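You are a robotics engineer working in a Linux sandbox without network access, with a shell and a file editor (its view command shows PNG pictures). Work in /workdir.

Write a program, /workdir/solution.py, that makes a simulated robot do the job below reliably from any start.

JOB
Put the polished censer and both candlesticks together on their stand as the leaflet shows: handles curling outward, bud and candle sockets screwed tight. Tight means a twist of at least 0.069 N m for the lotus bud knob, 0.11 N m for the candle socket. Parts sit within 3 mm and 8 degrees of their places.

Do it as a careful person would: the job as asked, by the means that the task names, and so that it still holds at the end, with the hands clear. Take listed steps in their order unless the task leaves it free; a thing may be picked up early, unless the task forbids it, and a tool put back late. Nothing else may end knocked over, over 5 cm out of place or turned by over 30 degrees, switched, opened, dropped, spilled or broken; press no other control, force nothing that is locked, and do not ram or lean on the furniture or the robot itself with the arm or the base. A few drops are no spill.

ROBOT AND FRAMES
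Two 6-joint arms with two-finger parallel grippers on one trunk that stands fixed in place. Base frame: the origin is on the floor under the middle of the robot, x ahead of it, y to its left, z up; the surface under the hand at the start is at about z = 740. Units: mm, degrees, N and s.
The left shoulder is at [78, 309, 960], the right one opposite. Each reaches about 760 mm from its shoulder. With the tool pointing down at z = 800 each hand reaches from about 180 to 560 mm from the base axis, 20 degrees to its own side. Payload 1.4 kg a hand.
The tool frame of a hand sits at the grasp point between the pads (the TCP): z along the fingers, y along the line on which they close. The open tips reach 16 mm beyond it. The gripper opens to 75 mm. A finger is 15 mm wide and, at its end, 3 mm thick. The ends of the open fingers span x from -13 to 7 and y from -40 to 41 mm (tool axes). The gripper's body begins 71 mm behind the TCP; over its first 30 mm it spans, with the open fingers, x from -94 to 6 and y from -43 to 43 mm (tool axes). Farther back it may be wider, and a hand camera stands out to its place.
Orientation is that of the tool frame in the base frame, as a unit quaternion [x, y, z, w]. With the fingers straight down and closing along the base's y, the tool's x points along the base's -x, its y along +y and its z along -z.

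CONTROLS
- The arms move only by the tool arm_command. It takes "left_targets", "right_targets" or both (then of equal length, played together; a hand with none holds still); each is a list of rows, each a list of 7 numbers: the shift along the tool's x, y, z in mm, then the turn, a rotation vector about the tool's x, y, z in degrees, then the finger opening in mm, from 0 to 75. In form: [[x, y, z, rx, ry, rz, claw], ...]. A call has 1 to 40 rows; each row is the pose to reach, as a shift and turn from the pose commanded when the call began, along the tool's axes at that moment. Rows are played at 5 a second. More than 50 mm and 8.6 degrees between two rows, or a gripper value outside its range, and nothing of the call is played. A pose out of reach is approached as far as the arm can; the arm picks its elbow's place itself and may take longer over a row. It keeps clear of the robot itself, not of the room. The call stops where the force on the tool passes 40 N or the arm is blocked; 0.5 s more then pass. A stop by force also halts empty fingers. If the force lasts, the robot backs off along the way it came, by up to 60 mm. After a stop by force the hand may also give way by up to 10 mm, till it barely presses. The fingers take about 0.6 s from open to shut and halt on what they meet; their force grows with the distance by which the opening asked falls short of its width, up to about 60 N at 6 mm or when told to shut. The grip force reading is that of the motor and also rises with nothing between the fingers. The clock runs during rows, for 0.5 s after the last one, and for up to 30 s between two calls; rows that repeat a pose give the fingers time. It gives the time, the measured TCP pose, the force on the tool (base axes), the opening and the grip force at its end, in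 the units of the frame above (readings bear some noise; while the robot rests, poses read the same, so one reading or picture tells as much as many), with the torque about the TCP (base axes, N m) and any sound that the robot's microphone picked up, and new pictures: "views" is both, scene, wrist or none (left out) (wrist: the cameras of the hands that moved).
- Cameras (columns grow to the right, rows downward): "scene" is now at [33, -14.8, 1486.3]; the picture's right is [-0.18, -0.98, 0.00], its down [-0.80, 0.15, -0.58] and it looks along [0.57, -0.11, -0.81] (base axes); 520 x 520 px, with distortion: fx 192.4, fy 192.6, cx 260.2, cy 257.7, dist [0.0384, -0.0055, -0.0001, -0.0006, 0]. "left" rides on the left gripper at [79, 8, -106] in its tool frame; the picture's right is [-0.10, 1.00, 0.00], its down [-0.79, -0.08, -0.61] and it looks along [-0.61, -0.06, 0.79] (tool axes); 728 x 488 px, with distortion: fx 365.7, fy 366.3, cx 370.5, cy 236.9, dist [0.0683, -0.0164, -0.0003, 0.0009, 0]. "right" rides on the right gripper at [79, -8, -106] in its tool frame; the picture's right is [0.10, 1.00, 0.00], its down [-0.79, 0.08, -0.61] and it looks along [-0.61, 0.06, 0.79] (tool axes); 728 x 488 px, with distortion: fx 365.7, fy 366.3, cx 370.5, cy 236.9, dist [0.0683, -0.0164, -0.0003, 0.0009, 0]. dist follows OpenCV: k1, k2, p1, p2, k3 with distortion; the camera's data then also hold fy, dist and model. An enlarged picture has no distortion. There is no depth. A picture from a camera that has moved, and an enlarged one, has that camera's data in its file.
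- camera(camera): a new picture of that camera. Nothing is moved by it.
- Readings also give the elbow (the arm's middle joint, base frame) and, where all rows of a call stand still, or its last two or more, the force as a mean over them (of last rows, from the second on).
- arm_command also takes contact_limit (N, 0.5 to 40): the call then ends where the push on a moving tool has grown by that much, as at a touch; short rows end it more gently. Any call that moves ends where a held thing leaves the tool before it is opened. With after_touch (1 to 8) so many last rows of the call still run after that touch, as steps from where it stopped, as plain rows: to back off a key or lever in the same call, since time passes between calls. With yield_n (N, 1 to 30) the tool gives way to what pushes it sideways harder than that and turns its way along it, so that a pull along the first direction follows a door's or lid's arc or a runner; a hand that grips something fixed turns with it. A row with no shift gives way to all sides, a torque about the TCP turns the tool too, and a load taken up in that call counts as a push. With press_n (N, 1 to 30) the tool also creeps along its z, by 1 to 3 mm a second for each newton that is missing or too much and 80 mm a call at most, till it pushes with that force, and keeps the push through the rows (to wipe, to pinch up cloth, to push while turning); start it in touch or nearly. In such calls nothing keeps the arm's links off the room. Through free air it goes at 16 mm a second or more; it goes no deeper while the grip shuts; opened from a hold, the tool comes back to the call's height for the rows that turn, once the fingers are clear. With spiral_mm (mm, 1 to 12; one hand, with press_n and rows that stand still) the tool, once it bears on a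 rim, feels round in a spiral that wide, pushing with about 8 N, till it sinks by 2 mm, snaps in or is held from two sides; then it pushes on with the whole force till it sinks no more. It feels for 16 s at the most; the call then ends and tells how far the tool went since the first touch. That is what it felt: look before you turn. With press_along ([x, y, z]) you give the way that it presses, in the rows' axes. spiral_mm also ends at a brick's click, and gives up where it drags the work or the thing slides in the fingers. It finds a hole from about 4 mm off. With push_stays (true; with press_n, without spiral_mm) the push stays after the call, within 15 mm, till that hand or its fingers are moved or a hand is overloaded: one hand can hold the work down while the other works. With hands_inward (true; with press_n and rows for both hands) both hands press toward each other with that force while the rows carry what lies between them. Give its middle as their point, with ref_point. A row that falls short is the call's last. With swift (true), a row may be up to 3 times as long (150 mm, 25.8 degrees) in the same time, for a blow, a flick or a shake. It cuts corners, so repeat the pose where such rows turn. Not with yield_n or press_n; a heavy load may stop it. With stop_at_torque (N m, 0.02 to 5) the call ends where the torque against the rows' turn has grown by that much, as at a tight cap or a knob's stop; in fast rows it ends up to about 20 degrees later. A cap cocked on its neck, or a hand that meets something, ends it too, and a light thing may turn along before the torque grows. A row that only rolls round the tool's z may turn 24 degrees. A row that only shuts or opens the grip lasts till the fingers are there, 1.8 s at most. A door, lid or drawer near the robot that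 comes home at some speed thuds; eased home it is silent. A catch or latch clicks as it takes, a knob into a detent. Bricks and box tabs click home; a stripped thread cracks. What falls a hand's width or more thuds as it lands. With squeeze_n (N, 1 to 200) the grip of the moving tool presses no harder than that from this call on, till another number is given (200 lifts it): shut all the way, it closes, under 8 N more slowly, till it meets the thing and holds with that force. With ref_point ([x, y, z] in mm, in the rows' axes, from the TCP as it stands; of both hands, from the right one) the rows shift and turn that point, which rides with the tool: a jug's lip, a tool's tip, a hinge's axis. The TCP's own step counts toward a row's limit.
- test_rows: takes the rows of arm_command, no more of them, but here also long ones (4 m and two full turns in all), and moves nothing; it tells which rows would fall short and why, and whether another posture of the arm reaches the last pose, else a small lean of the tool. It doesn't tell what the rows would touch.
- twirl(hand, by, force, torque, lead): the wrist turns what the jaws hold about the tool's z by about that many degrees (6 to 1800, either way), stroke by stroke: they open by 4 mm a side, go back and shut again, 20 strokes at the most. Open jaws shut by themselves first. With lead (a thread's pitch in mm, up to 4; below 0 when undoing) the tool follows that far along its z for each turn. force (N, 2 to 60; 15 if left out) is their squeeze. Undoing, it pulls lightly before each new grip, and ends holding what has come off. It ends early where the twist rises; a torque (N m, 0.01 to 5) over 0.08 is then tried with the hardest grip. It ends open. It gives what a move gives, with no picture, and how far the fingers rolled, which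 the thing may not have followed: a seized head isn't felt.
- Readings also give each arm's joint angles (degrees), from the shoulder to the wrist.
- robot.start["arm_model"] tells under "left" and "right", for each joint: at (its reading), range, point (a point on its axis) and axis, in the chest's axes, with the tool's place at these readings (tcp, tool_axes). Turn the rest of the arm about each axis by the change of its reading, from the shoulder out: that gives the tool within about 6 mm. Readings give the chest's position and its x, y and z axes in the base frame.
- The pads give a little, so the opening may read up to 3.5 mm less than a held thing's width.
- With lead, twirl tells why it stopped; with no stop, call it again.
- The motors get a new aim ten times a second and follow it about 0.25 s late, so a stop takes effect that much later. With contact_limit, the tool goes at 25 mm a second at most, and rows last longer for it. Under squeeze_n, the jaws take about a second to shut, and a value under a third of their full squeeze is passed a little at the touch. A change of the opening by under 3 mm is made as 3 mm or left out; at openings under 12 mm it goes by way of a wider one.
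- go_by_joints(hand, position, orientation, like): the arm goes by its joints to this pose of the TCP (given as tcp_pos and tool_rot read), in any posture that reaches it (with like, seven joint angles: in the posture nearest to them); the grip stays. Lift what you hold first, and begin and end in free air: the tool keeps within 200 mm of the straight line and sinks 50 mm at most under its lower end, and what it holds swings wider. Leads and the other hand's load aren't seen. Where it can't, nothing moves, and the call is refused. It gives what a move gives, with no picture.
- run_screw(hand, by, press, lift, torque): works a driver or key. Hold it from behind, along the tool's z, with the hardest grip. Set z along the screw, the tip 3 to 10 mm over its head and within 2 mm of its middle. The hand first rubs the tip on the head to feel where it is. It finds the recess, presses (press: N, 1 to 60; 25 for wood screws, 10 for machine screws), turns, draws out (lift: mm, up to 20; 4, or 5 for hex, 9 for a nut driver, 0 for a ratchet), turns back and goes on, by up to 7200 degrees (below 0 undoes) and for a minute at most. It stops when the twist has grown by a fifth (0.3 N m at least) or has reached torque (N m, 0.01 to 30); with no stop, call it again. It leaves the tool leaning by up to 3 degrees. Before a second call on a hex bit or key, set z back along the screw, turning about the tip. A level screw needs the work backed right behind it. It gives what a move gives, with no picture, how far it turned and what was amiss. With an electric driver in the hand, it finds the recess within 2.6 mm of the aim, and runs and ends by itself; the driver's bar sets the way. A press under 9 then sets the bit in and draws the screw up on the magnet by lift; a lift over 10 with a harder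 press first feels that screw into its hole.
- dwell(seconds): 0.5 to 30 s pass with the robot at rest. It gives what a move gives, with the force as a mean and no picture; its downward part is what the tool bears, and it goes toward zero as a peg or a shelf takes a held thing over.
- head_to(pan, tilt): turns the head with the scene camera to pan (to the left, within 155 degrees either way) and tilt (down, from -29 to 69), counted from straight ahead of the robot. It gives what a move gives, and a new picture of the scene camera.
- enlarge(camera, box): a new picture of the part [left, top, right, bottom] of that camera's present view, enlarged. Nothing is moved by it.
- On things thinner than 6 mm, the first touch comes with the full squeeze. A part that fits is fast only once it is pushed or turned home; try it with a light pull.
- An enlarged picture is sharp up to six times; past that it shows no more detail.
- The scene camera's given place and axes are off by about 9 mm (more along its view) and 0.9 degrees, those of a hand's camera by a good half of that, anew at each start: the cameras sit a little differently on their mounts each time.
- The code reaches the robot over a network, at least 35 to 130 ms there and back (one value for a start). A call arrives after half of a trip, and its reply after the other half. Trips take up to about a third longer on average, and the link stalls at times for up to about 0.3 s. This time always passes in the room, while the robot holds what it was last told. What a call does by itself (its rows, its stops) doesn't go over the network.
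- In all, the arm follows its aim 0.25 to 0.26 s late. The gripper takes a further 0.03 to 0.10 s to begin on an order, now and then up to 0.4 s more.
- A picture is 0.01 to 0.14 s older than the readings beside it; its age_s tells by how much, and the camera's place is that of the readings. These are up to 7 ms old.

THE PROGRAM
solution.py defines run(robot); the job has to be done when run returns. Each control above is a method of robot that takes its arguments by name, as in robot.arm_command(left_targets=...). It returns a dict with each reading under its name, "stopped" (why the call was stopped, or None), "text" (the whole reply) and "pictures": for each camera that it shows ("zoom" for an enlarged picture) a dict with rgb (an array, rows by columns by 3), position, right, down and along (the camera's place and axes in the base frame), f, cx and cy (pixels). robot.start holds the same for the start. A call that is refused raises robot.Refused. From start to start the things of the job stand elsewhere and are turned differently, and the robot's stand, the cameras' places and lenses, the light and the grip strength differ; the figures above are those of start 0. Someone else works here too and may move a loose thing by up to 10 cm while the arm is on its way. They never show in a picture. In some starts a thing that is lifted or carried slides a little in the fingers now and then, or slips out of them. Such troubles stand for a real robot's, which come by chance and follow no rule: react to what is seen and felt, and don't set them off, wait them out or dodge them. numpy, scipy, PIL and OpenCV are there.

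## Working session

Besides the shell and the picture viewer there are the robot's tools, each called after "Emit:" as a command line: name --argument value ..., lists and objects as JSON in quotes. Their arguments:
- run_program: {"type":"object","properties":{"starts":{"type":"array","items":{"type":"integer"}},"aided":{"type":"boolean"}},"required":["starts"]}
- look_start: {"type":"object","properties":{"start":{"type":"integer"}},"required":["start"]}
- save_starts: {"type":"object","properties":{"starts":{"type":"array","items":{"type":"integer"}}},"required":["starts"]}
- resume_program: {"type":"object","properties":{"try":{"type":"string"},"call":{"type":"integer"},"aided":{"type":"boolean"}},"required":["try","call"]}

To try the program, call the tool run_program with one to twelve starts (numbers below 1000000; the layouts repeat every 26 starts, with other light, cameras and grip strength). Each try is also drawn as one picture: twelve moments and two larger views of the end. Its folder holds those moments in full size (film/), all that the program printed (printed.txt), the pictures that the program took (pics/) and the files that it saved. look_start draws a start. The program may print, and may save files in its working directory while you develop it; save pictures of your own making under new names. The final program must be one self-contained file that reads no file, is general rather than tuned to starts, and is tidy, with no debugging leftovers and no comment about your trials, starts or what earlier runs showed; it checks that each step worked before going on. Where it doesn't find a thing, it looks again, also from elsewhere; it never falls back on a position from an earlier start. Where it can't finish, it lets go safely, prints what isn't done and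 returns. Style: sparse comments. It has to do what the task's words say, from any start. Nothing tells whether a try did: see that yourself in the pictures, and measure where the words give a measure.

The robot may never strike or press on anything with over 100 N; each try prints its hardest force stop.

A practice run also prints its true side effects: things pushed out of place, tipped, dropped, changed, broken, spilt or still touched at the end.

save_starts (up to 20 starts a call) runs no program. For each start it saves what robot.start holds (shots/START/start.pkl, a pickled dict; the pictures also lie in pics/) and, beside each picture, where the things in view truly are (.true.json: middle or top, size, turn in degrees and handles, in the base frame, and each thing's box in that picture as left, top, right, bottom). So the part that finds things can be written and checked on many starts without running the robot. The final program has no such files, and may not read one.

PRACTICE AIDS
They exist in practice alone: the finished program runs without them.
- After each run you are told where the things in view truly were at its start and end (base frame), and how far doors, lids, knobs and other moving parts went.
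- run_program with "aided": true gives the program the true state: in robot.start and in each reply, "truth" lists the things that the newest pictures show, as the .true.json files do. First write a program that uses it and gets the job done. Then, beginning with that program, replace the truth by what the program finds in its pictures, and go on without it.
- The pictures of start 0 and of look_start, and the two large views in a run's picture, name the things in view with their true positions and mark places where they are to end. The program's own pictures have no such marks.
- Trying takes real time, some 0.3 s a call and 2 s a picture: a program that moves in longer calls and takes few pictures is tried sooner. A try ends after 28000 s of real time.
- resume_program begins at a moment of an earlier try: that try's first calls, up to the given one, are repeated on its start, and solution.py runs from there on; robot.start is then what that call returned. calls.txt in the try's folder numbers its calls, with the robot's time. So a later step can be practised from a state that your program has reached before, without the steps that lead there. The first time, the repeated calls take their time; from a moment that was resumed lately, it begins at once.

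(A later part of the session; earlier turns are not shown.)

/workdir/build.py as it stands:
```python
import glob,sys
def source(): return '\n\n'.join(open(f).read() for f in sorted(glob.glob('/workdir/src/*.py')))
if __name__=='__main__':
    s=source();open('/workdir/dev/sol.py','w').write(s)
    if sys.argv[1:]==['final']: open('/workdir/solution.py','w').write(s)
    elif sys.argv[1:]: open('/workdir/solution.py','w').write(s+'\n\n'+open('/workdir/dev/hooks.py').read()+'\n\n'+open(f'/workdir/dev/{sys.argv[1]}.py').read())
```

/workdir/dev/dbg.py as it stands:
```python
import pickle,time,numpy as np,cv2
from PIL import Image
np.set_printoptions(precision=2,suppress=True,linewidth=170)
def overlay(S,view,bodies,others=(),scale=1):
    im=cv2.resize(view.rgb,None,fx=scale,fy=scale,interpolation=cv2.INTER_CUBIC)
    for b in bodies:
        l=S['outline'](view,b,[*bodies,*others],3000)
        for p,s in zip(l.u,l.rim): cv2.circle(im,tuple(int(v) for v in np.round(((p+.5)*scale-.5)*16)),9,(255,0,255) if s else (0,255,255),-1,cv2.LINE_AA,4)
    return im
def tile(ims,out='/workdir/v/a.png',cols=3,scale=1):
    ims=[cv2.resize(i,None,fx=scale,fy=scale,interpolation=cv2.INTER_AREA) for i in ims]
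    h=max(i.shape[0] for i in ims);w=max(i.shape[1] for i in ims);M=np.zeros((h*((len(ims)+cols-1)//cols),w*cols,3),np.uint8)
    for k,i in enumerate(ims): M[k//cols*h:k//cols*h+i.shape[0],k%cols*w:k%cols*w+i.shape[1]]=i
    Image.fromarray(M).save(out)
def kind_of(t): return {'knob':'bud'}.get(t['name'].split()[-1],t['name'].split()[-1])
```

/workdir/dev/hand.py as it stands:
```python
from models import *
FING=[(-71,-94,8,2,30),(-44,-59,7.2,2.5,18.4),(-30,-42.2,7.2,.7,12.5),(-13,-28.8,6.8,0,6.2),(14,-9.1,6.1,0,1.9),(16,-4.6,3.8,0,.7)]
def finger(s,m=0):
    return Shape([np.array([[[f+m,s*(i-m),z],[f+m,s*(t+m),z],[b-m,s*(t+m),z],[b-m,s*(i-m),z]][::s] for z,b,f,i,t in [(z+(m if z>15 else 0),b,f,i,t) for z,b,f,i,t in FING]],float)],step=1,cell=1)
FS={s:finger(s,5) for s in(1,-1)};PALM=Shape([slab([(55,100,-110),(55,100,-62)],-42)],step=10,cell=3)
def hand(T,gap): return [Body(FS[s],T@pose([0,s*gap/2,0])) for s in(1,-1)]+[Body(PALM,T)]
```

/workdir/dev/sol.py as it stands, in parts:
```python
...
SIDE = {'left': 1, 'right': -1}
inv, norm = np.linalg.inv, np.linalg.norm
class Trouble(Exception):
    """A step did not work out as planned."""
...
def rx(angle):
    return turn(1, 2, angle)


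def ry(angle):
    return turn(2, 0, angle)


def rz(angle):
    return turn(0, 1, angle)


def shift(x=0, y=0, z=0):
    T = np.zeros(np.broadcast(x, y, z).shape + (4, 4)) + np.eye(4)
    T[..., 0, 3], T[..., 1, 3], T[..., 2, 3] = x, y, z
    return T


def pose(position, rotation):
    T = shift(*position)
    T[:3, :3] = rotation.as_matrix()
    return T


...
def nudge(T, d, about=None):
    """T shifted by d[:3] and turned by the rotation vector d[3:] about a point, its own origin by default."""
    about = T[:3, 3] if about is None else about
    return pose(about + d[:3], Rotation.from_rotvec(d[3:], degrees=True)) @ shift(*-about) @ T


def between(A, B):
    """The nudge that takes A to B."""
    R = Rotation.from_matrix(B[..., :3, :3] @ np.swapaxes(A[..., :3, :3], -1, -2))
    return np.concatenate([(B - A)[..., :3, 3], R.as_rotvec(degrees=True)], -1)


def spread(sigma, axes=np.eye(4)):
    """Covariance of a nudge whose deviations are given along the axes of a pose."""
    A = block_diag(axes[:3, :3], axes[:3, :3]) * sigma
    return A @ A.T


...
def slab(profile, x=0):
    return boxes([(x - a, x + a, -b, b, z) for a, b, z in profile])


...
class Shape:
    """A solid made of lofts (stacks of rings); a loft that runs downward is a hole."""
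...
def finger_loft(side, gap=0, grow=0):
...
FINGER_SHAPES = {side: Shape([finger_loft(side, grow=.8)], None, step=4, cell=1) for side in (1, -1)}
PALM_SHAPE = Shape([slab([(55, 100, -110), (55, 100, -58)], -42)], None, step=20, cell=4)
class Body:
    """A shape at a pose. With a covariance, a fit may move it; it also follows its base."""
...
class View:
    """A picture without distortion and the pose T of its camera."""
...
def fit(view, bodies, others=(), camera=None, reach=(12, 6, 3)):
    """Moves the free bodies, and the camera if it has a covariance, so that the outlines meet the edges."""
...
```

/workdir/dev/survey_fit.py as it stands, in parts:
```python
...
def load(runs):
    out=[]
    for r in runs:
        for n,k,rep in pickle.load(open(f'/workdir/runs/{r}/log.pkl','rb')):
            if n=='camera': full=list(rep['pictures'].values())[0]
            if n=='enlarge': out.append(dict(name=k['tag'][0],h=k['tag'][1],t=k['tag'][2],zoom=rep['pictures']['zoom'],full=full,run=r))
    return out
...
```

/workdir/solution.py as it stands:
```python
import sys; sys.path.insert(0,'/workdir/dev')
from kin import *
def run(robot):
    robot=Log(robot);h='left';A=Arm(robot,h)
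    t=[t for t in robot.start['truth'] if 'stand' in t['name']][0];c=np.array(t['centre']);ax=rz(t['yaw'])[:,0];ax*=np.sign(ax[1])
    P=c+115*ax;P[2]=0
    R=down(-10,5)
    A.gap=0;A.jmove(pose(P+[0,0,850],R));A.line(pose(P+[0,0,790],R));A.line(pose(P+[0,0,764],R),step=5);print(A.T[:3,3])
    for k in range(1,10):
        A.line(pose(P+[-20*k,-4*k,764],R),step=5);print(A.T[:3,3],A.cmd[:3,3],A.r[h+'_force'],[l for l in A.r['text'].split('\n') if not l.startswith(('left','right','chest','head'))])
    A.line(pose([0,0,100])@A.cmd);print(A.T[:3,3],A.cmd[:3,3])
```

```bash
cd /workdir/dev; cat calcams.py; echo ------; cat fingerfit.py | head -60; echo -----; cat armfit2.py | head -40; cat finger.json | head -c 600; ls ../runs/016_start3 ../runs/017_start3; head -c 1500 ../runs/016_start3/calls.txt
```

```text
from hand import *
from scipy.optimize import least_squares
import sys
S={n:shape(n) for n in G}
def blobs(v):
    m=brass(v.rgb).astype(np.uint8);m=cv2.morphologyEx(m,cv2.MORPH_CLOSE,np.ones((5,5)))
    n,l,st,c=cv2.connectedComponentsWithStats(m)
    ok=(st[:,4]>60)&(st[:,0]>1)&(st[:,1]>1)&(st[:,0]+st[:,2]<v.size[0]-1)&(st[:,1]+st[:,3]<v.size[1]-1);ok[0]=False
    return c[ok],st[ok,4]
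def coarse(v,T0,P,rot):
    c,a=blobs(v)
    if len(c)<2: return []
    rays=unit(np.c_[(c-v.c)/v.f,np.ones(len(c))]);X=unit((P-T0[:3,3])@T0[:3,:3]);out=[]
    for i in range(len(c)):
        for j in np.flatnonzero(X@rays[i]>np.cos(np.radians(rot))):
            R=Rot.from_rotvec(np.cross(rays[i],X[j])).as_matrix()
            for tol in(5,3,2):
                D=(rays@R.T)@X.T;k=D.argmax(1);ok=D.max(1)>np.cos(np.radians(tol))
                if ok.sum()<2: break
                R=Rot.align_vectors(X[k[ok]],rays[ok])[0].as_matrix()
            else:
                e=np.degrees(np.arccos(((rays@R.T)@X.T).max(1).clip(-1,1)))
                if np.linalg.norm(rvec(R))<rot: out.append((np.exp(-.5*(e/1.2)**2).sum(),T0@pose(R=R)))
    return sorted(out,key=lambda x:-x[0])[:1]
def model(h,q,p,M): return fk(h,q+p[:6])@M@pose(p[6:9])
out=[]
for s in(3,9,10,14):
    log=pickle.load(open(f'../runs/016_start{s}/log.pkl','rb'));truth=log[0][2]['truth']
    B=[Body(S[t['name'].split()[-1]],truepose(t['name'].split()[-1],t),(.3,.3,.01,.01,.01,.3)) for t in truth if t['name'].split()[-1] in('stand','plinth','bowl','lid','foot','stem','dish')]
    P=np.array([t['centre'] if 'foot' not in t['name'] else t['centre'][:2]+[752] for t in truth if 'stand' not in t['name']])
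    for h in SIDE:
        D_=[]
        for i,(n,k,r) in enumerate(log):
            if n=='arm_command' and k['tag'] and k['tag'][:2]==('cal',h):
                v=View(r['pictures'][h]);q=joints(h,r)
                D_.append(dict(run=s,h=h,v=v,q=q,qc=k['tag'][2],read=v.T,tcp=read(h,r),force=r[h+'_force'],torque=r[h+'_torque'],qprev=D_[-1]['q'] if D_ else np.array([62*SIDE[h],0,105,70,0,0])))
        def solve(d,T1,reach):
            BB=[Body(b.shape,b.T) for b in B]
            T1,C=fit([d['v']],T1,(20,20,20,4,4,4),BB,hand(T1@inv(CAM(h)),75),reach=reach,pivot=(0,0,0))
            d['sc']=sum(b.q*b.seen for b in BB)/max(1,sum(b.seen for b in BB));d['n']=sum(b.seen>30 for b in BB);d['T']=T1;d['C']=C
        for d in D_:
            c=coarse(d['v'],d['read'],P,11);d['sc']=0;d['n']=0
            if c: solve(d,c[0][1],(24,12,6,3,3))
        for it in range(2):
            good=[d for d in D_ if d['sc']>.55 and d['n']>=2]
            def res(p):
                r=[]
                for d in good:
                    T=model(h,d['q'],p,CAM(h));r.append(np.r_[(T[:3,3]-d['T'][:3,3])/2,rvec(T[:3,:3]@d['T'][:3,:3].T)/.3])
                return np.r_[np.ravel(r),p/3]
            p=least_squares(res,np.zeros(9),loss='soft_l1').x
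            for d in D_: solve(d,model(h,d['q'],p,CAM(h)),(12,6,3,3))
        print(s,h,len(good),p,np.array([d['sc'] for d in D_]).round(1))
        out+=D_
    for it in range(3):
        acc={id(b):[] for b in B}
        for d in out:
            if d['run']==s and d['sc']>.45:
                BB=[Body(b.shape,b.T,b.sig) for b in B];T1,C=fit([d['v']],d['T'],(8,8,8,2,2,2),BB,hand(d['T']@inv(CAM(d['h'])),75),reach=(3,),pivot=(0,0,300))
                for b,bb in zip(B,BB):
                    if bb.seen>30: acc[id(b)].append(np.r_[bb.T[:3,3]-b.T[:3,3],np.radians(rvec(bb.T[:3,:3]@b.T[:3,:3].T))])
        for b in B:
            if acc[id(b)]: b.T=nudge(b.T,np.median(acc[id(b)],0)*1.5,b.T[:3,3])
    for d in out:
        if d['run']==s: h=d['h'];solve(d,d['T'],(4,3,3));del d['v']
pickle.dump(out,open('calcams.pkl','wb'))
------
from models import *
import sys
g=dict(f0=5.3,b0=-2,t0=2.2,f1=6.5,b1=-5.5,t1=3,f2=6.5,b2=-18,t2=7.5,z2=-5,f3=6.5,b3=-40,t3=20,z3=-30,i3=.8,b4=-62,t4=27,i4=1.3,s2=1.,s3=.8)
if os.path.exists('finger.json'): g.update(json.load(open('finger.json')))
def flofts(g,gap):
    p=D(g);out=[]
    rows=[(-44,p.b4,p.f3,p.i4,p.t4,.5),(p.z3,p.b3,p.f3,p.i3,p.t3,.5),(p.z2,p.b2,p.f2,0,p.t2,.8),(14,p.b1,p.f1,0,p.t1,1),(16,p.b0,p.f0,0,p.t0,1)]
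    for s in(1,-1):
        out.append(np.array([[[f,s*(gap/2+i),z],[f,s*(gap/2+t),z],[b,s*(gap/2+t*k),z],[b,s*(gap/2+i),z]][::s] for z,b,f,i,t,k in rows],float))
    return out
def fshape(g,gap,**k):
    S=Shape(flofts(g,gap),step=.8,crease=200,**k);return S
dat=[]
for s in range(16):
    d=pickle.load(open(f'../shots/{s}/start.pkl','rb'))
    for h in SIDE:
        v=View(d['pictures'][h]);dat.append([[(v,d[h+'_finger_gap'])],inv(CAM(h)),inv(CAM(h)),(3,3,3,.35,.35,.35)])
log=pickle.load(open('../runs/015_start11/log.pkl','rb'))
own=[(View(r['pictures']['zoom']),k['tag'][1]) for n,k,r in log if n=='enlarge' and k['tag'][0]=='own']
dat.append([own,inv(CAM('left')),inv(CAM('left')),(3,3,3,.35,.35,.35)])
log6=pickle.load(open('../runs/006_start1/log.pkl','rb'))
dat.append([[(View(r['pictures']['right']),r['right_finger_gap']) for n,k,r in log6[1:] if 'right' in r['pictures'] and 'right_finger_gap' in r],inv(CAM('right')),inv(CAM('right')),(3,3,3,.35,.35,.35)])
tips=[(393,137),(1028-728,172),(383,57)]
for (n,k,r),tp in zip([e for e in log if e[0]=='enlarge' and e[1]['tag'][0]=='other'],tips):
    v=View(r['pictures']['zoom']);X=inv(v.T)@k['tag'][2];P=apply(X,np.array([1.,-39,15.5]));X[:3,3]+=np.r_[(np.array(tp)-v.c)/v.f,1]*P[2]-P
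    dat.append([[(v,75)],X,X.copy(),(8,8,8,4,4,4)])
keys=[k for k in g if k[0]!='s'];K=len(keys);g0=dict(g);I=np.eye(4)
for R,free in[(24,0),(16,0),(12,1),(8,1),(6,1),(4,1),(4,1),(3,1),(3,1)]:
    cache={};rows=[]
    for i,(vs,X,X0,sig) in enumerate(dat):
        for v,gap in vs:
            gp=round(gap*2)/2
            if gp not in cache:
                S=fshape(g,gp);cache[gp]=S,np.stack([(fshape({**g,k:g[k]+.01},gp,solid=False,counts=S.n).P-S.P)/.01 for k in keys],2)
            S,dP=cache[gp];b=Body(S,X);k,sil,Xw,Xc,u,n=samples(v,I,b,[b],1000);ok=S.P[k,2]>-40;k,Xw,Xc,u,n=k[ok],Xw[ok],Xc[ok],u[ok],n[ok]
            off,w=edges(v,u,n,R);J=jac(v,I,Xw,Xc,n,np.zeros(3) if sig[0]==3 else X[:3,3]);rows.append((i,off,w,np.c_[np.einsum('ni,nik->nk',J[:,:3]@X[:3,:3],dP[k]),J]))
    N=K+6*len(dat);x=np.zeros(N);W=np.r_[np.full(K,1/2**2 if free else 1e6),np.concatenate([np.diag(info(d[3])) for d in dat])]
    x0=np.r_[[g[k]-g0[k] for k in keys],np.concatenate([np.r_[(d[1]@inv(d[2]))[:3,3] if d[3][0]==3 else d[1][:3,3]-d[2][:3,3],np.radians(rvec((d[1]@inv(d[2]))[:3,:3]))] for d in dat])]
    for s in np.geomspace(R/2,max(R/6,.6),8):
        H=np.diag(W);B=-W*(x+x0)
        for i,off,w,A in rows:
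            ix=np.r_[:K,K+6*i:K+6*i+6];r=off-(A@x[ix])[:,None];p=w*np.exp(-.5*(r/s)**2);p/=p.sum(1,keepdims=True)+.15
            H[np.ix_(ix,ix)]+=(A.T*p.sum(1))@A/s**2/20;B[ix]+=A.T@(p*r).sum(1)/s**2/20
        x+=np.linalg.solve(H,B)
    for j,k in enumerate(keys): g[k]=round(float(g[k]+x[j]),3)
    for i,d in enumerate(dat): d[1]=nudge(d[1],x[K+6*i:K+6*i+6],np.zeros(3) if d[3][0]==3 else d[1][:3,3])
print(g);json.dump(g,open('finger.json','w'))
q=[(w*np.exp(-.5*(off-(A@x[np.r_[:K,K+6*i:K+6*i+6]])[:,None])**2)).max(1).mean() for i,off,w,A in rows];print(np.array(q))
E=np.array([np.r_[inv(d[1])[:3,3]-inv(d[2])[:3,3],rvec((inv(d[1])@d[2])[:3,:3])] for d in dat[:34]]);print(E.mean(0),E.std(0));print(E[[2,3,4,5,8,9,22,30,31,32,33]])
ims=[draw(v,I,[Body(fshape(g,gap),d[1])]) for d in (dat[32],dat[34],dat[35]) for v,gap in d[0][::2]]
tile(ims,'../v/a.png',2,.8)
-----
from models import *
from scipy.optimize import least_squares
import sys
D_=[d for d in pickle.load(open('calcams.pkl','rb')) if d['sc']>.55 and d['C'] is not None and d['n']>=2]
keys=sorted({(d['run'],d['h']) for d in D_});print([(k,sum((d['run'],d['h'])==k for d in D_)) for k in keys])
print('sd',np.median([np.sqrt(np.diag(d['C'])[:6])*[1,1,1,57,57,57] for d in D_],0))
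def lever(h,q):
    s=lambda a:np.sin(np.radians(a));T=fk(h,q);R=T[:3,:3];ph=q[1]+q[2]+q[3];A=rz(q[0])@ry(ph)
    g=R@[-5,0,70.]
    t5=-np.cross(g,[0,0,1])@A[:,1]/1000*.8+.074*s(ph)*1.2
    t6=-np.cross(g,[0,0,1])@A[:,0]/1000*.8
    t4=t5+.252*s(q[1]+q[2]-13.76)*2.2;t2=t4+.264*s(q[1])*3.8
    return np.array([0,t2,t4,t5,t6,0])*9.8
for d in D_:
    d['lv']=lever(d['h'],d['q']);d['sg']=np.sign(d['q']-d['qprev'])*(abs(d['q']-d['qprev'])>1)
    d['W']=np.linalg.cholesky(inv(d['C'][:6,:6]+np.diag(np.r_[[.3]*3,np.radians([.05]*3)]**2))).T
def fk2(h,q,L):
    s=lambda a:np.array([np.sin(np.radians(a)),0,np.cos(np.radians(a))]);ph=q[1]+q[2]+q[3]
    W=np.array([60,300*SIDE[h],960])+rz(q[0])@(np.array([20+L[0],0,0])+(264+L[1])*s(q[1])+(252.25+L[2])*s(q[1]+q[2]-13.76)+(74+L[3])*s(ph))
    R=rz(q[0])@ry(ph)@rx(q[4])@rz(q[5]);return pose(W+R@[44,0,166.3],R)
SIG=dict(off=[3]*6,mount=[5]*3,mrot=[.5]*3,comp=[0,1,1,1,1,0],back=[1]*6,gain=[.02]*6,link=[5]*4,base=[5]*3,brot=[1]*2,sin=[1]*6,cos=[1]*6)
def run(use,show=False):
    sig=np.concatenate([SIG[u] for u in use]);R=[];chi=0
    for key in keys:
        dd=[d for d in D_ if (d['run'],d['h'])==key];h=key[1]
        def un(x):
            o={};i=0
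            for u in SIG:
                n=len(SIG[u]);o[u]=np.zeros(n)
            for u in use: n=len(SIG[u]);o[u]=(x*sig)[i:i+n];i+=n
            return o
        def res(x,raw=False):
            p=un(x);r=[]
            for d in dd:
                q=d['q'];dq=p['off']+p['comp']*d['lv']+p['back']*d['sg']+p['gain']*(q-[0,30,90,60,0,0])+p['sin']*np.sin(np.radians(q))+p['cos']*np.cos(np.radians(q))
                b=np.array([60,300*SIDE[h],960])
                T=pose(b+p['base'],rmat(np.r_[p['brot'],0]))@pose(-b)@fk2(h,q+dq,p['link'])@CAM(h)@pose(p['mount'],rmat(p['mrot']))
                e=np.r_[T[:3,3]-d['T'][:3,3],np.radians(rvec(T[:3,:3]@d['T'][:3,:3].T))]
                r.append(np.r_[apply(T,np.array([0,0,200.]))-apply(d['T'],np.array([0,0,200.])),np.degrees(e[3:])] if raw else d['W']@e)
            return np.array(r) if raw else np.r_[np.ravel(r),x]
{"f0": 3.806, "b0": -4.612, "t0": 0.69, "f1": 6.095, "b1": -9.128, "t1": 1.927, "f2": 6.803, "b2": -28.832, "t2": 6.184, "z2": -13.133, "f3": 7.237, "b3": -42.183, "t3": 12.502, "z3": -29.732, "i3": 0.736, "b4": -58.874, "t4": 18.437, "i4": 2.542, "s2": 1.0, "s3": 0.8}../runs/016_start3:
calls.txt
film
film.png
log.pkl
pics
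printed.txt
solution.py

../runs/017_start3:
calls.txt
film
film.png
log.pkl
pics
printed.txt
solution.py
1 0.1 s enlarge
2 2.2 s arm_command
3 2.2 s enlarge
4 4.4 s arm_command
5 5.5 s head_to
6 5.5 s enlarge
7 5.5 s enlarge
8 5.6 s enlarge
9 5.7 s enlarge
10 5.7 s enlarge
11 5.7 s enlarge
12 5.8 s enlarge
13 5.8 s enlarge
14 9.2 s arm_command
15 9.9 s arm_command
16 12.1 s arm_command
17 12.8 s arm_command
18 15.8 s arm_command
19 16.5 s arm_command
20 18.1 s arm_command
21 18.8 s arm_command
22 21.6 s arm_command
23 22.3 s arm_command
24 23.9 s arm_command
25 24.6 s arm_command
26 27.4 s arm_command
27 28.1 s arm_command
28 33.7 s arm_command
29 34.4 s arm_command
30 38.4 s arm_command
31 39.1 s arm_command
32 41.0 s arm_command
33 41.7 s arm_command
34 43.9 s arm_command
35 44.6 s arm_command
36 45.8 s arm_command
37 46.5 s arm_command
38 47.6 s arm_command
39 48.4 s arm_command
40 49.5 s arm_command
41 50.3 s arm_command
42 52.4 s arm_command
43 53.2 s arm_command
44 54.5 s arm_command
45 55.3 s arm_command
46 57.6 s arm_command
47 58.4 s arm_command
48 61.5 s arm_command
49 62.3 s arm_command
50 63.7 s arm_command
51 64.5 s arm_command
52 66.6 s arm_command
53 67.3 s arm_command
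54 68.1 s arm_command
55 68.8 s arm_command
56 70.5 s arm_command
57 71.2 s arm_command
58 72.6 s arm_command
59 73.3 s arm_command
60 77.3 s arm_command
61 78.0 s arm_command
62 82.0 s arm_command
63 82.7 s arm_command
64 84.2 s arm_command
65 84.9 s arm_command
66 86.3 s arm_command
67 87.0 s arm_command
68 89.8 s arm_command
69 90.5 s arm_command
70 92.0 s arm_command
71 92.8 s arm_command
72 93.
```

```bash
cd /workdir; ls runs/015_start11/pics runs/015_start11/film runs/021_start9/film; python - <<'E'
from PIL import Image
import glob
for f in sorted(glob.glob('runs/021_start9/film/*'))[:14]: print(f,Image.open(f).size)
E
```

```text
runs/015_start11/film:
00_0s.png
01_0s.png
02_6s.png
03_6s.png
04_6s.png
05_6s.png
06_12s.png
07_12s.png
08_12s.png
09_12s.png
10_15s.png
11_15s.png

runs/015_start11/pics:
000_left.json
000_left.png
000_right.json
000_right.png
000_scene.json
000_scene.png
004_zoom.json
004_zoom.png
007_zoom.json
007_zoom.png
009_zoom.json
009_zoom.png
013_zoom.json
013_zoom.png
015_zoom.json
015_zoom.png
017_zoom.json
017_zoom.png

runs/021_start9/film:
00_0s.png
01_0s.png
02_5s.png
03_5s.png
04_5s.png
05_12s.png
06_12s.png
07_18s.png
08_18s.png
09_18s.png
10_21s.png
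11_21s.png
runs/021_start9/film/00_0s.png (640, 400)
runs/021_start9/film/01_0s.png (640, 400)
runs/021_start9/film/02_5s.png (640, 400)
runs/021_start9/film/03_5s.png (640, 400)
runs/021_start9/film/04_5s.png (640, 400)
runs/021_start9/film/05_12s.png (640, 400)
runs/021_start9/film/06_12s.png (640, 400)
runs/021_start9/film/07_18s.png (640, 400)
runs/021_start9/film/08_18s.png (640, 400)
runs/021_start9/film/09_18s.png (640, 400)
runs/021_start9/film/10_21s.png (640, 400)
runs/021_start9/film/11_21s.png (640, 400)
```

View /workdir/runs/021_start9/film.png

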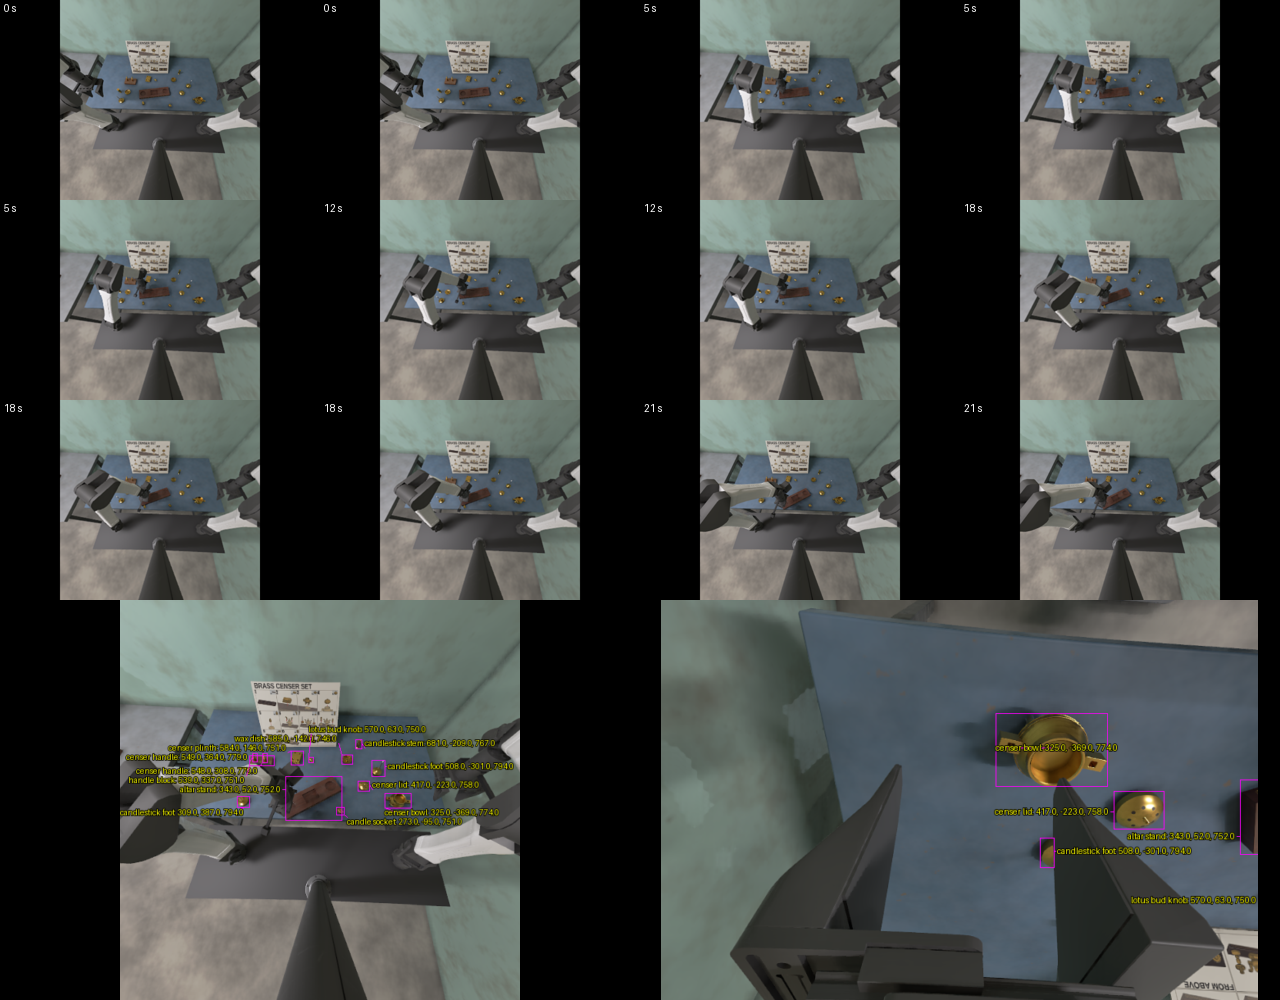

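```bash
cd /workdir/dev; python - <<'E'
from dbg import *
ims=[np.array(Image.open(f'../runs/015_start11/pics/{n}_zoom.png').convert('RGB')) for n in('013','015','017','004')]
tile(ims,cols=2,scale=.8)
log=pickle.load(open('../runs/015_start11/log.pkl','rb'))
print([(n,k.get('box'),k['tag'][0]) for n,k,r in log if n=='enlarge'])
print(log[0][2]['arm_model']['left'])
print([(t['name'],t['size']) for t in log[0][2].get('truth',[])])
E
```

```text
[('enlarge', [200, 150, 530, 370], 'own'), ('enlarge', [200, 150, 530, 370], 'own'), ('enlarge', [200, 150, 530, 370], 'own'), ('enlarge', [200, 20, 560, 260], 'other'), ('enlarge', [200, 20, 560, 260], 'other'), ('enlarge', [200, 20, 560, 260], 'other')]
{'at': [-32.33, 5.85, 0.0, 103.42, 70.95, 90.54, -31.8], 'range': [[-148.0, 173.0], [-88.0, 118.0], [0.0, 0.0], [2.0, 175.0], [-88.0, 88.0], [2.0, 178.0], [-118.0, 118.0]], 'point': [[60.0, 300.0, -40.9], [76.9, 310.7, 0.0], [76.9, 310.7, 0.0], [99.6, 325.1, 262.6], [311.8, 459.3, 238.4], [344.9, 480.3, 164.3], [311.3, 459.4, 129.1]], 'axis': [[0.0, 0.0, -1.0], [-0.5348, 0.845, 0.0], [0.0, 0.0, 0.0], [-0.5348, 0.845, 0.0], [-0.5348, 0.845, 0.0], [0.845, 0.5348, -0.0038], [0.0083, -0.0059, 0.9999]], 'slides': [False, False, False, False, False, False, False], 'tcp': [266.2, 459.8, -1.5], 'tool_axes': [[-0.9999, -0.0093, 0.0082], [-0.0093, 0.9999, 0.006], [-0.0083, 0.0059, -0.9999]]}
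[('altar stand', [310.0, 96.0, 25.0]), ('censer plinth', [72.0, 52.0, 22.0]), ('censer bowl', [112.0, 74.0, 69.0]), ('censer lid', [56.0, 56.0, 37.0]), ('censer handle', [32.0, 7.0, 58.0]), ('candlestick foot', [52.0, 52.0, 109.0]), ('candlestick stem', [24.0, 24.0, 55.0]), ('wax dish', [56.0, 56.0, 13.0]), ('censer handle', [32.0, 7.0, 58.0]), ('candlestick foot', [52.0, 52.0, 109.0]), ('candlestick stem', [24.0, 24.0, 55.0]), ('wax dish', [56.0, 56.0, 13.0]), ('lotus bud knob', [21.0, 21.0, 31.0]), ('candle socket', [24.0, 24.0, 30.0]), ('candle socket', [24.0, 24.0, 30.0]), ('handle block', [120.0, 70.0, 22.0])]
```

View /workdir/v/a.png

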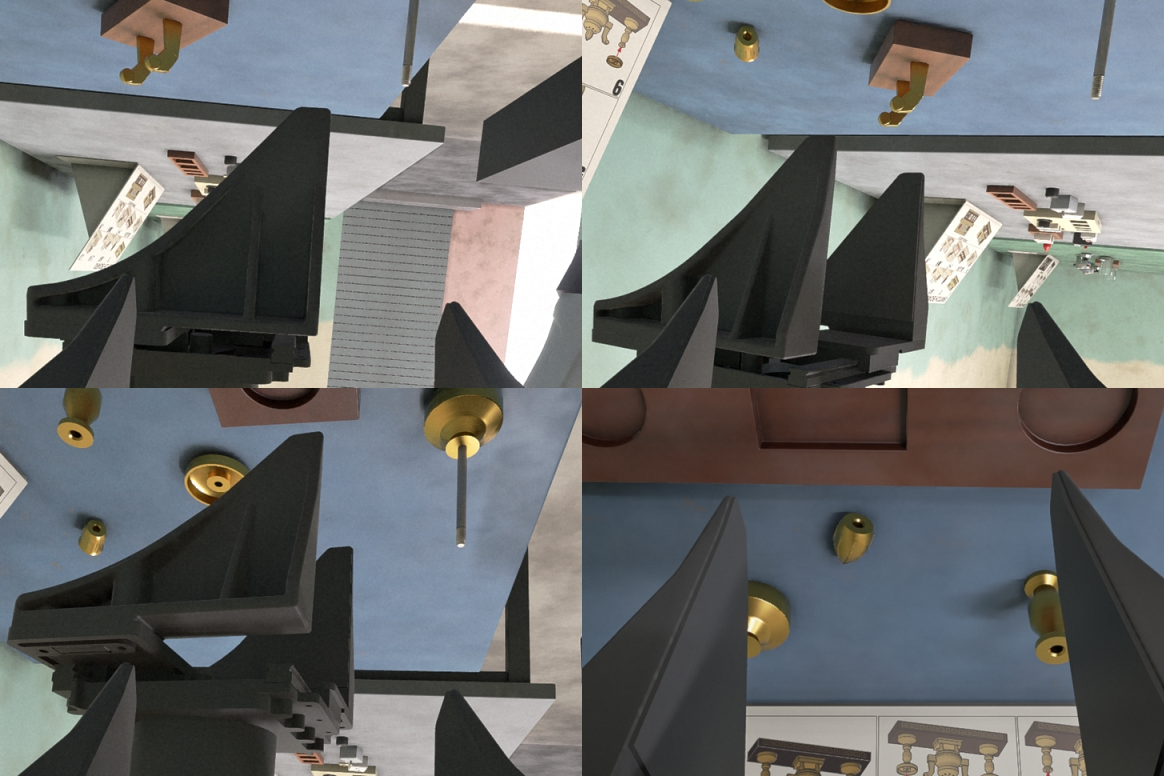

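```bash
cd /workdir; cat > src/d_arm.py <<'E'
# ---------------------------------------------------------------- arms

# Joints: azimuth, shoulder, elbow, wrist pitch, wrist yaw, roll.
LO, HI = np.array([-148, -88, 2, -88, -88, -118]), np.array([148, 118, 175, 88, 88, 118])
FRICTION = np.array([.3, 1.2, .7, .5, .55, .55])
FINE = np.array([1, 0, 0, 1, 1, 1], bool)
UPPER, FORE, KINK, WRIST = 264, 252.25, 13.76, 74
TCP = shift(44, 0, 166.3)
ROOT = {hand: shift(60, 300 * side, 960) for hand, side in SIDE.items()}
WANDER = np.array([.7, .7, .7, .2, .2, .2])


def fk(hand, q):
    q = np.moveaxis(q, -1, 0)
    arm = ROOT[hand] @ rz(q[0]) @ shift(20) @ ry(q[1]) @ shift(z=UPPER) @ ry(q[2] - KINK) @ shift(z=FORE)
    return arm @ ry(q[3] + KINK) @ shift(z=WRIST) @ rx(q[4]) @ rz(q[5]) @ TCP


def ik(hand, T):
    """Joint angles for tool poses; NaN where they are out of reach."""
    T = inv(ROOT[hand]) @ T @ inv(TCP)
    x, y, z = np.moveaxis(T[..., :3, 3], -1, 0)
    azimuth = np.arctan2(y, x)
    M = rz(-np.degrees(azimuth)) @ T
    pitch = np.arctan2(M[..., 0, 2], M[..., 2, 2]) % (2 * np.pi)
    r, z = np.hypot(x, y) - 20 - WRIST * np.sin(pitch), z - WRIST * np.cos(pitch)
    c = (r * r + z * z - UPPER ** 2 - FORE ** 2) / (2 * UPPER * FORE)
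    bend = np.arccos(np.where(abs(c) < 1, c, np.nan))
    shoulder = np.arctan2(r, z) - np.arctan2(FORE * np.sin(bend), UPPER + FORE * c)
    elbow = bend + np.radians(KINK)
    return np.degrees(np.stack([azimuth, shoulder, elbow, pitch - shoulder - elbow,
                                -np.arcsin(M[..., 1, 2].clip(-1, 1)), np.arctan2(M[..., 1, 0], M[..., 1, 1])], -1))


def margin(q):
    return np.nan_to_num(np.minimum(q - LO, HI - q).min(-1), nan=-99)


def rates(function, x):
    """Derivatives of a pose, as nudges."""
    return between(function(x), np.array([function(x + d) for d in np.eye(len(x)) * .01])).T * 100


class Arm:
    """One arm with its friction, its sag and what the pictures have shown about its errors."""

    def __init__(self, robot, hand):
        self.robot, self.hand, self.side = robot, hand, SIDE[hand]
        self.read(robot.start)
        self.aim, self.sag, self.opening = self.q, np.zeros(6), 75
        self.held, self.grip = None, None
        axes = np.array([[-.0995 * self.side, .995, 0], [-.79, -.079 * self.side, -.608], [-.605, -.0605 * self.side, .794]])
        self.mount = pose([79, 8 * self.side, -106], Rotation.from_matrix(axes.T))
        # Offsets of the joints, of the arm's root and, for the present posture only, of the tool.
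        self.errors, self.learnt_at = np.zeros(18), self.q
        self.cov = np.diag(np.r_[1.5, 1, 1, 4, 3, 3, 20, 14, 7, .6, .8, .8, WANDER] ** 2)

    def read(self, reply):
        a, s = reply[f'{self.hand}_joint angles'], -self.side
        q = np.array([s * a[0], a[1], a[3], a[4], s * (a[5] - 90), s * a[6]])
        J = rates(lambda x: fk(self.hand, x), q)[:3]
        miss = reply[f'{self.hand}_tcp_pos'] - fk(self.hand, q)[:3, 3]
        self.q = q + J.T @ np.linalg.solve(J @ J.T + 2 * np.eye(3), miss)
        self.gap, self.reply = reply[f'{self.hand}_finger_gap'], reply

    def true(self, q, errors=None):
        e = self.errors if errors is None else errors
        root = nudge(np.eye(4), e[6:12], ROOT[self.hand][:3, 3])
        return root @ fk(self.hand, q + e[:6]) @ nudge(np.eye(4), e[12:])

    def solve(self, T):
        e = self.errors
        root = nudge(np.eye(4), e[6:12], ROOT[self.hand][:3, 3])
        return ik(self.hand, inv(root) @ T @ inv(nudge(np.eye(4), e[12:]))) - e[:6]

    @property
    def tool(self):
        return self.true(self.q)

    def bodies(self):
        T = self.tool
        return [Body(PALM_SHAPE, T)] + [Body(S, T @ shift(y=s * self.gap / 2)) for s, S in FINGER_SHAPES.items()]

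    def camera(self):
        """The expected pose of the hand's camera, and its covariance."""
        kept = np.r_[np.ones(12), np.full(6, np.exp(-norm(self.q - self.learnt_at) / 25))]
        self.cov = self.cov * np.outer(kept, kept) + np.diag((1 - (kept * .98) ** 2) * np.r_[np.zeros(12), WANDER] ** 2)
        self.errors, self.learnt_at = self.errors * kept, self.q
        self.H = rates(lambda e: self.true(self.q, e) @ self.mount, self.errors)
        return self.tool @ self.mount, self.H @ self.cov @ self.H.T

    def learn(self, T, cov):
        """Takes over the camera's pose and covariance from a fit."""
        expected = self.H @ self.cov @ self.H.T
        gain = self.cov @ self.H.T @ inv(expected)
        for _ in range(3):
            self.errors = self.errors + gain @ between(self.tool @ self.mount, T)
        self.cov = self.cov - gain @ (expected - cov) @ gain.T

    def fit_mount(self, picture):
        """Finds the camera's place on the hand from the outline of the open fingers."""
        view = View(picture, self.mount)
        fingers = [Body(Shape([finger_loft(s, self.gap)[1:]], None, step=.8, cell=1, crease=180), np.eye(4))
                   for s in (1, -1)]
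        root = Body(Shape([slab([(55, 100, -110), (55, 100, -40)], -42)], None, step=20, cell=1), np.eye(4))
        fit(view, fingers, [root], spread([4.5] * 3 + [.4] * 3), np.array([30, 20, 12, 8, 4, 2.5, 2]) * view.f / 365)
        score = min(f.score for f in fingers)
        if score > .45:
            self.mount = view.T
        return score > .45

    def sync(self):
        """Makes the present pose the commanded one."""
        q, s = (self.q + self.sag).clip(LO + 1, HI - 1), -self.side
        T = fk(self.hand, q)
        self.read(self.robot.go_by_joints(
            hand=self.hand, position=T[:3, 3].tolist(), orientation=Rotation.from_matrix(T[:3, :3]).as_quat().tolist(),
            like=[float(v) for v in (s * q[0], q[1], 0, q[2], q[3], 90 + s * q[4], s * q[5])]))
        self.aim = q

    def play(self, aims, **options):
        """Commands these joint angles, one row each."""
        aims = np.array([self.aim, *aims]).clip(LO + .5, HI - .5)
        step = between(fk(self.hand, aims[:-1]), fk(self.hand, aims[1:]))
        n = np.ceil(np.maximum(norm(step[:, :3], axis=1) / 44, norm(step[:, 3:], axis=1) / 7.8) + 1e-9).astype(int)
        aims = np.concatenate([np.linspace(a, b, k + 1)[1:] for a, b, k in zip(aims, aims[1:], n)])
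        for i in range(0, len(aims), 40):
            D = inv(fk(self.hand, self.aim)) @ fk(self.hand, aims[i:i + 40])
            rows = np.c_[between(np.eye(4), D), np.full(len(D), self.opening)]
            self.read(self.robot.arm_command(**{f'{self.hand}_targets': rows.tolist()}, **options))
            self.aim = aims[i:i + 40][-1]
            if self.reply['stopped']:
                why = self.reply['stopped']
                self.sync()
                raise Trouble(f'the {self.hand} arm stopped: {why}')

    def follow(self, path, free=True):
        """Goes through joint angles, leading each joint by its friction; in free air it learns the sag."""
        lead, aims = np.zeros(6), []
        for q, step in zip(path, np.diff([self.q, *path], axis=0)):
            lead = (lead + 6 * step).clip(-FRICTION, FRICTION)
            aims.append(q + lead + self.sag)
        slid = (abs(lead) == FRICTION) & (abs(path[-1] - self.q) > 1)
        self.play(aims)
        if free:
            self.sag = self.sag + .7 * slid * (path[-1] - self.q).clip(-2.5, 2.5)

    def rest(self, rows=1, **options):
        self.play([self.q + self.sag] * rows, **options)

    def trim(self, q, tolerance=.07):
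        """Brings the joints that can make fine steps to q, by short pulses past their friction."""
        boost = np.zeros(6)
        for _ in range(6):
            before, miss = self.q, (q - self.q) * FINE
            off = abs(miss) > tolerance * np.array([.6, 1, 1, 1, 1, 2])
            if not off.any():
                break
            pulse = off * (miss + np.sign(miss) * (FRICTION + boost))
            self.play([before + self.sag + pulse] * 2 + [before + self.sag + off * miss])
            boost = (boost + off * (.6 * (abs(miss) - (self.q - before) * np.sign(miss))).clip(-.3, .3))

    def fingers(self, opening, squeeze=None):
        self.opening = float(np.clip(opening, 0, 75))
        self.rest(4, **({} if squeeze is None else {'squeeze_n': squeeze}))
E
python build.py; cd dev; cat > t_cal.py <<'E'
from sol import *
from dbg import *
import sys,types
M=pickle.load(open('mosaics.pkl','rb'));ims=[]
for s in (0,3,5,7,9,10,12,14):
    log=pickle.load(open(f'../runs/016_start{s}/log.pkl','rb'))
    robot=types.SimpleNamespace(start=log[0][2])
    for h in SIDE:
        A=Arm(robot,h);m0=A.mount
        z=[r['pictures']['zoom'] for n,k,r in log if n=='enlarge' and k['camera']==h][0]
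        ok=A.fit_mount(z);a=between(m0,A.mount);A.mount=m0
        ok2=A.fit_mount(log[0][2]['pictures'][h]);print(s,h,ok,a,ok2,between(m0,A.mount)-a)
E
OPENBLAS_NUM_THREADS=1 python t_cal.py
```

```text
0 left True [-8.86 -6.77  3.03 -0.04 -0.3   0.09] True [-0.42  0.08 -0.04  0.03  0.21  0.  ]
0 right True [ 3.02  1.37 -2.71  0.44 -0.22 -0.06] True [-0.4  -0.26  0.03 -0.15  0.19 -0.05]
3 left True [-4.62  4.31 -2.03 -0.28 -0.37  0.  ] True [-0.38  0.16  0.08  0.08  0.18 -0.02]
3 right False [0. 0. 0. 0. 0. 0.] False [0. 0. 0. 0. 0. 0.]
5 left True [ 0.71  2.47  3.47 -0.23  0.17 -0.18] True [-0.16  0.4   0.33  0.1  -0.    0.1 ]
5 right True [ 2.78 -0.57  0.23  0.17 -0.02  0.22] True [-0.23 -0.34  0.18 -0.08  0.07 -0.15]
7 left True [ 0.53  2.06 -5.34  0.2  -0.43 -0.38] True [-0.5   0.35  0.19  0.03  0.21  0.14]
7 right True [-5.26 -0.11  1.08 -0.15  0.02  0.25] True [-0.12 -0.07  0.22 -0.03  0.04 -0.05]
9 left True [-2.24  1.14 -4.52  0.43 -0.09 -0.04] True [-0.12 -0.32  0.2  -0.11  0.03 -0.1 ]
9 right True [ 2.72 -5.94  2.55  0.58 -0.23  0.18] True [-0.46 -0.36  0.01 -0.15  0.23 -0.11]
10 left True [ 1.43  0.86 -0.55 -0.35 -0.26  0.13] True [-0.37  0.12 -0.17  0.08  0.24 -0.02]
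10 right True [-2.09 -2.05  0.85  0.06  0.16  0.14] True [-0.   -0.06  0.26 -0.04 -0.04 -0.05]
12 left True [ 3.87 -3.59  1.39 -0.06 -0.06  0.13] True [-0.22  0.08  0.2   0.03  0.09 -0.01]
12 right True [-0.48  2.13 -5.46  0.15  0.1  -0.06] True [-0.14 -0.08  0.35 -0.09 -0.    0.01]
14 left True [-1.87 -0.36  6.88 -0.42  0.15 -0.09] True [-0.06  0.52  0.15  0.14 -0.01  0.14]
14 right True [-4.29 -3.55 -6.53  0.24 -0.33  0.24] True [-0.52 -0.37  0.4  -0.09  0.17 -0.16]
```

```bash
cd /workdir/dev; cat > t_cal.py <<'E'
from sol import *
from dbg import *
import sys,types,sol
ims=[];f=sol.fit
def fit(view,b,o,*a):
    r=f(view,b,o,*a);sc=[round(x.score,2) for x in b];print(sc,end=' ')
    if min(sc)<.5: ims.append(overlay(globals(),view,b,o))
    return r
sol.fit=fit
for s in range(16):
    st=pickle.load(open(f'../shots/{s}/start.pkl','rb'))
    robot=types.SimpleNamespace(start=st)
    for h in SIDE:
        A=Arm(robot,h);m0=A.mount
        A.fit_mount(st['pictures'][h])
tile(ims[:4],cols=2,scale=.8)
E
OPENBLAS_NUM_THREADS=1 python t_cal.py | sed 's/np.float64//g'
```

```text
[(0.81), (0.78)] [(0.71), (0.83)] [(0.79), (0.8)] [(0.97), (0.8)] [(0.87), (0.92)] [(0.95), (0.84)] [(0.96), (0.69)] [(0.13), (0.27)] [(0.91), (0.72)] [(0.87), (0.86)] [(0.89), (0.82)] [(0.96), (0.84)] [(0.84), (0.76)] [(0.9), (0.63)] [(0.84), (0.91)] [(0.92), (0.89)] [(0.83), (0.73)] [(0.68), (0.76)] [(0.97), (0.84)] [(0.89), (0.77)] [(0.86), (0.78)] [(0.87), (0.76)] [(0.94), (0.81)] [(0.97), (0.9)] [(0.84), (0.86)] [(0.8), (0.84)] [(0.9), (0.87)] [(0.71), (0.83)] [(0.87), (0.78)] [(0.76), (0.79)] [(0.97), (0.76)] [(0.75), (0.9)] 
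```

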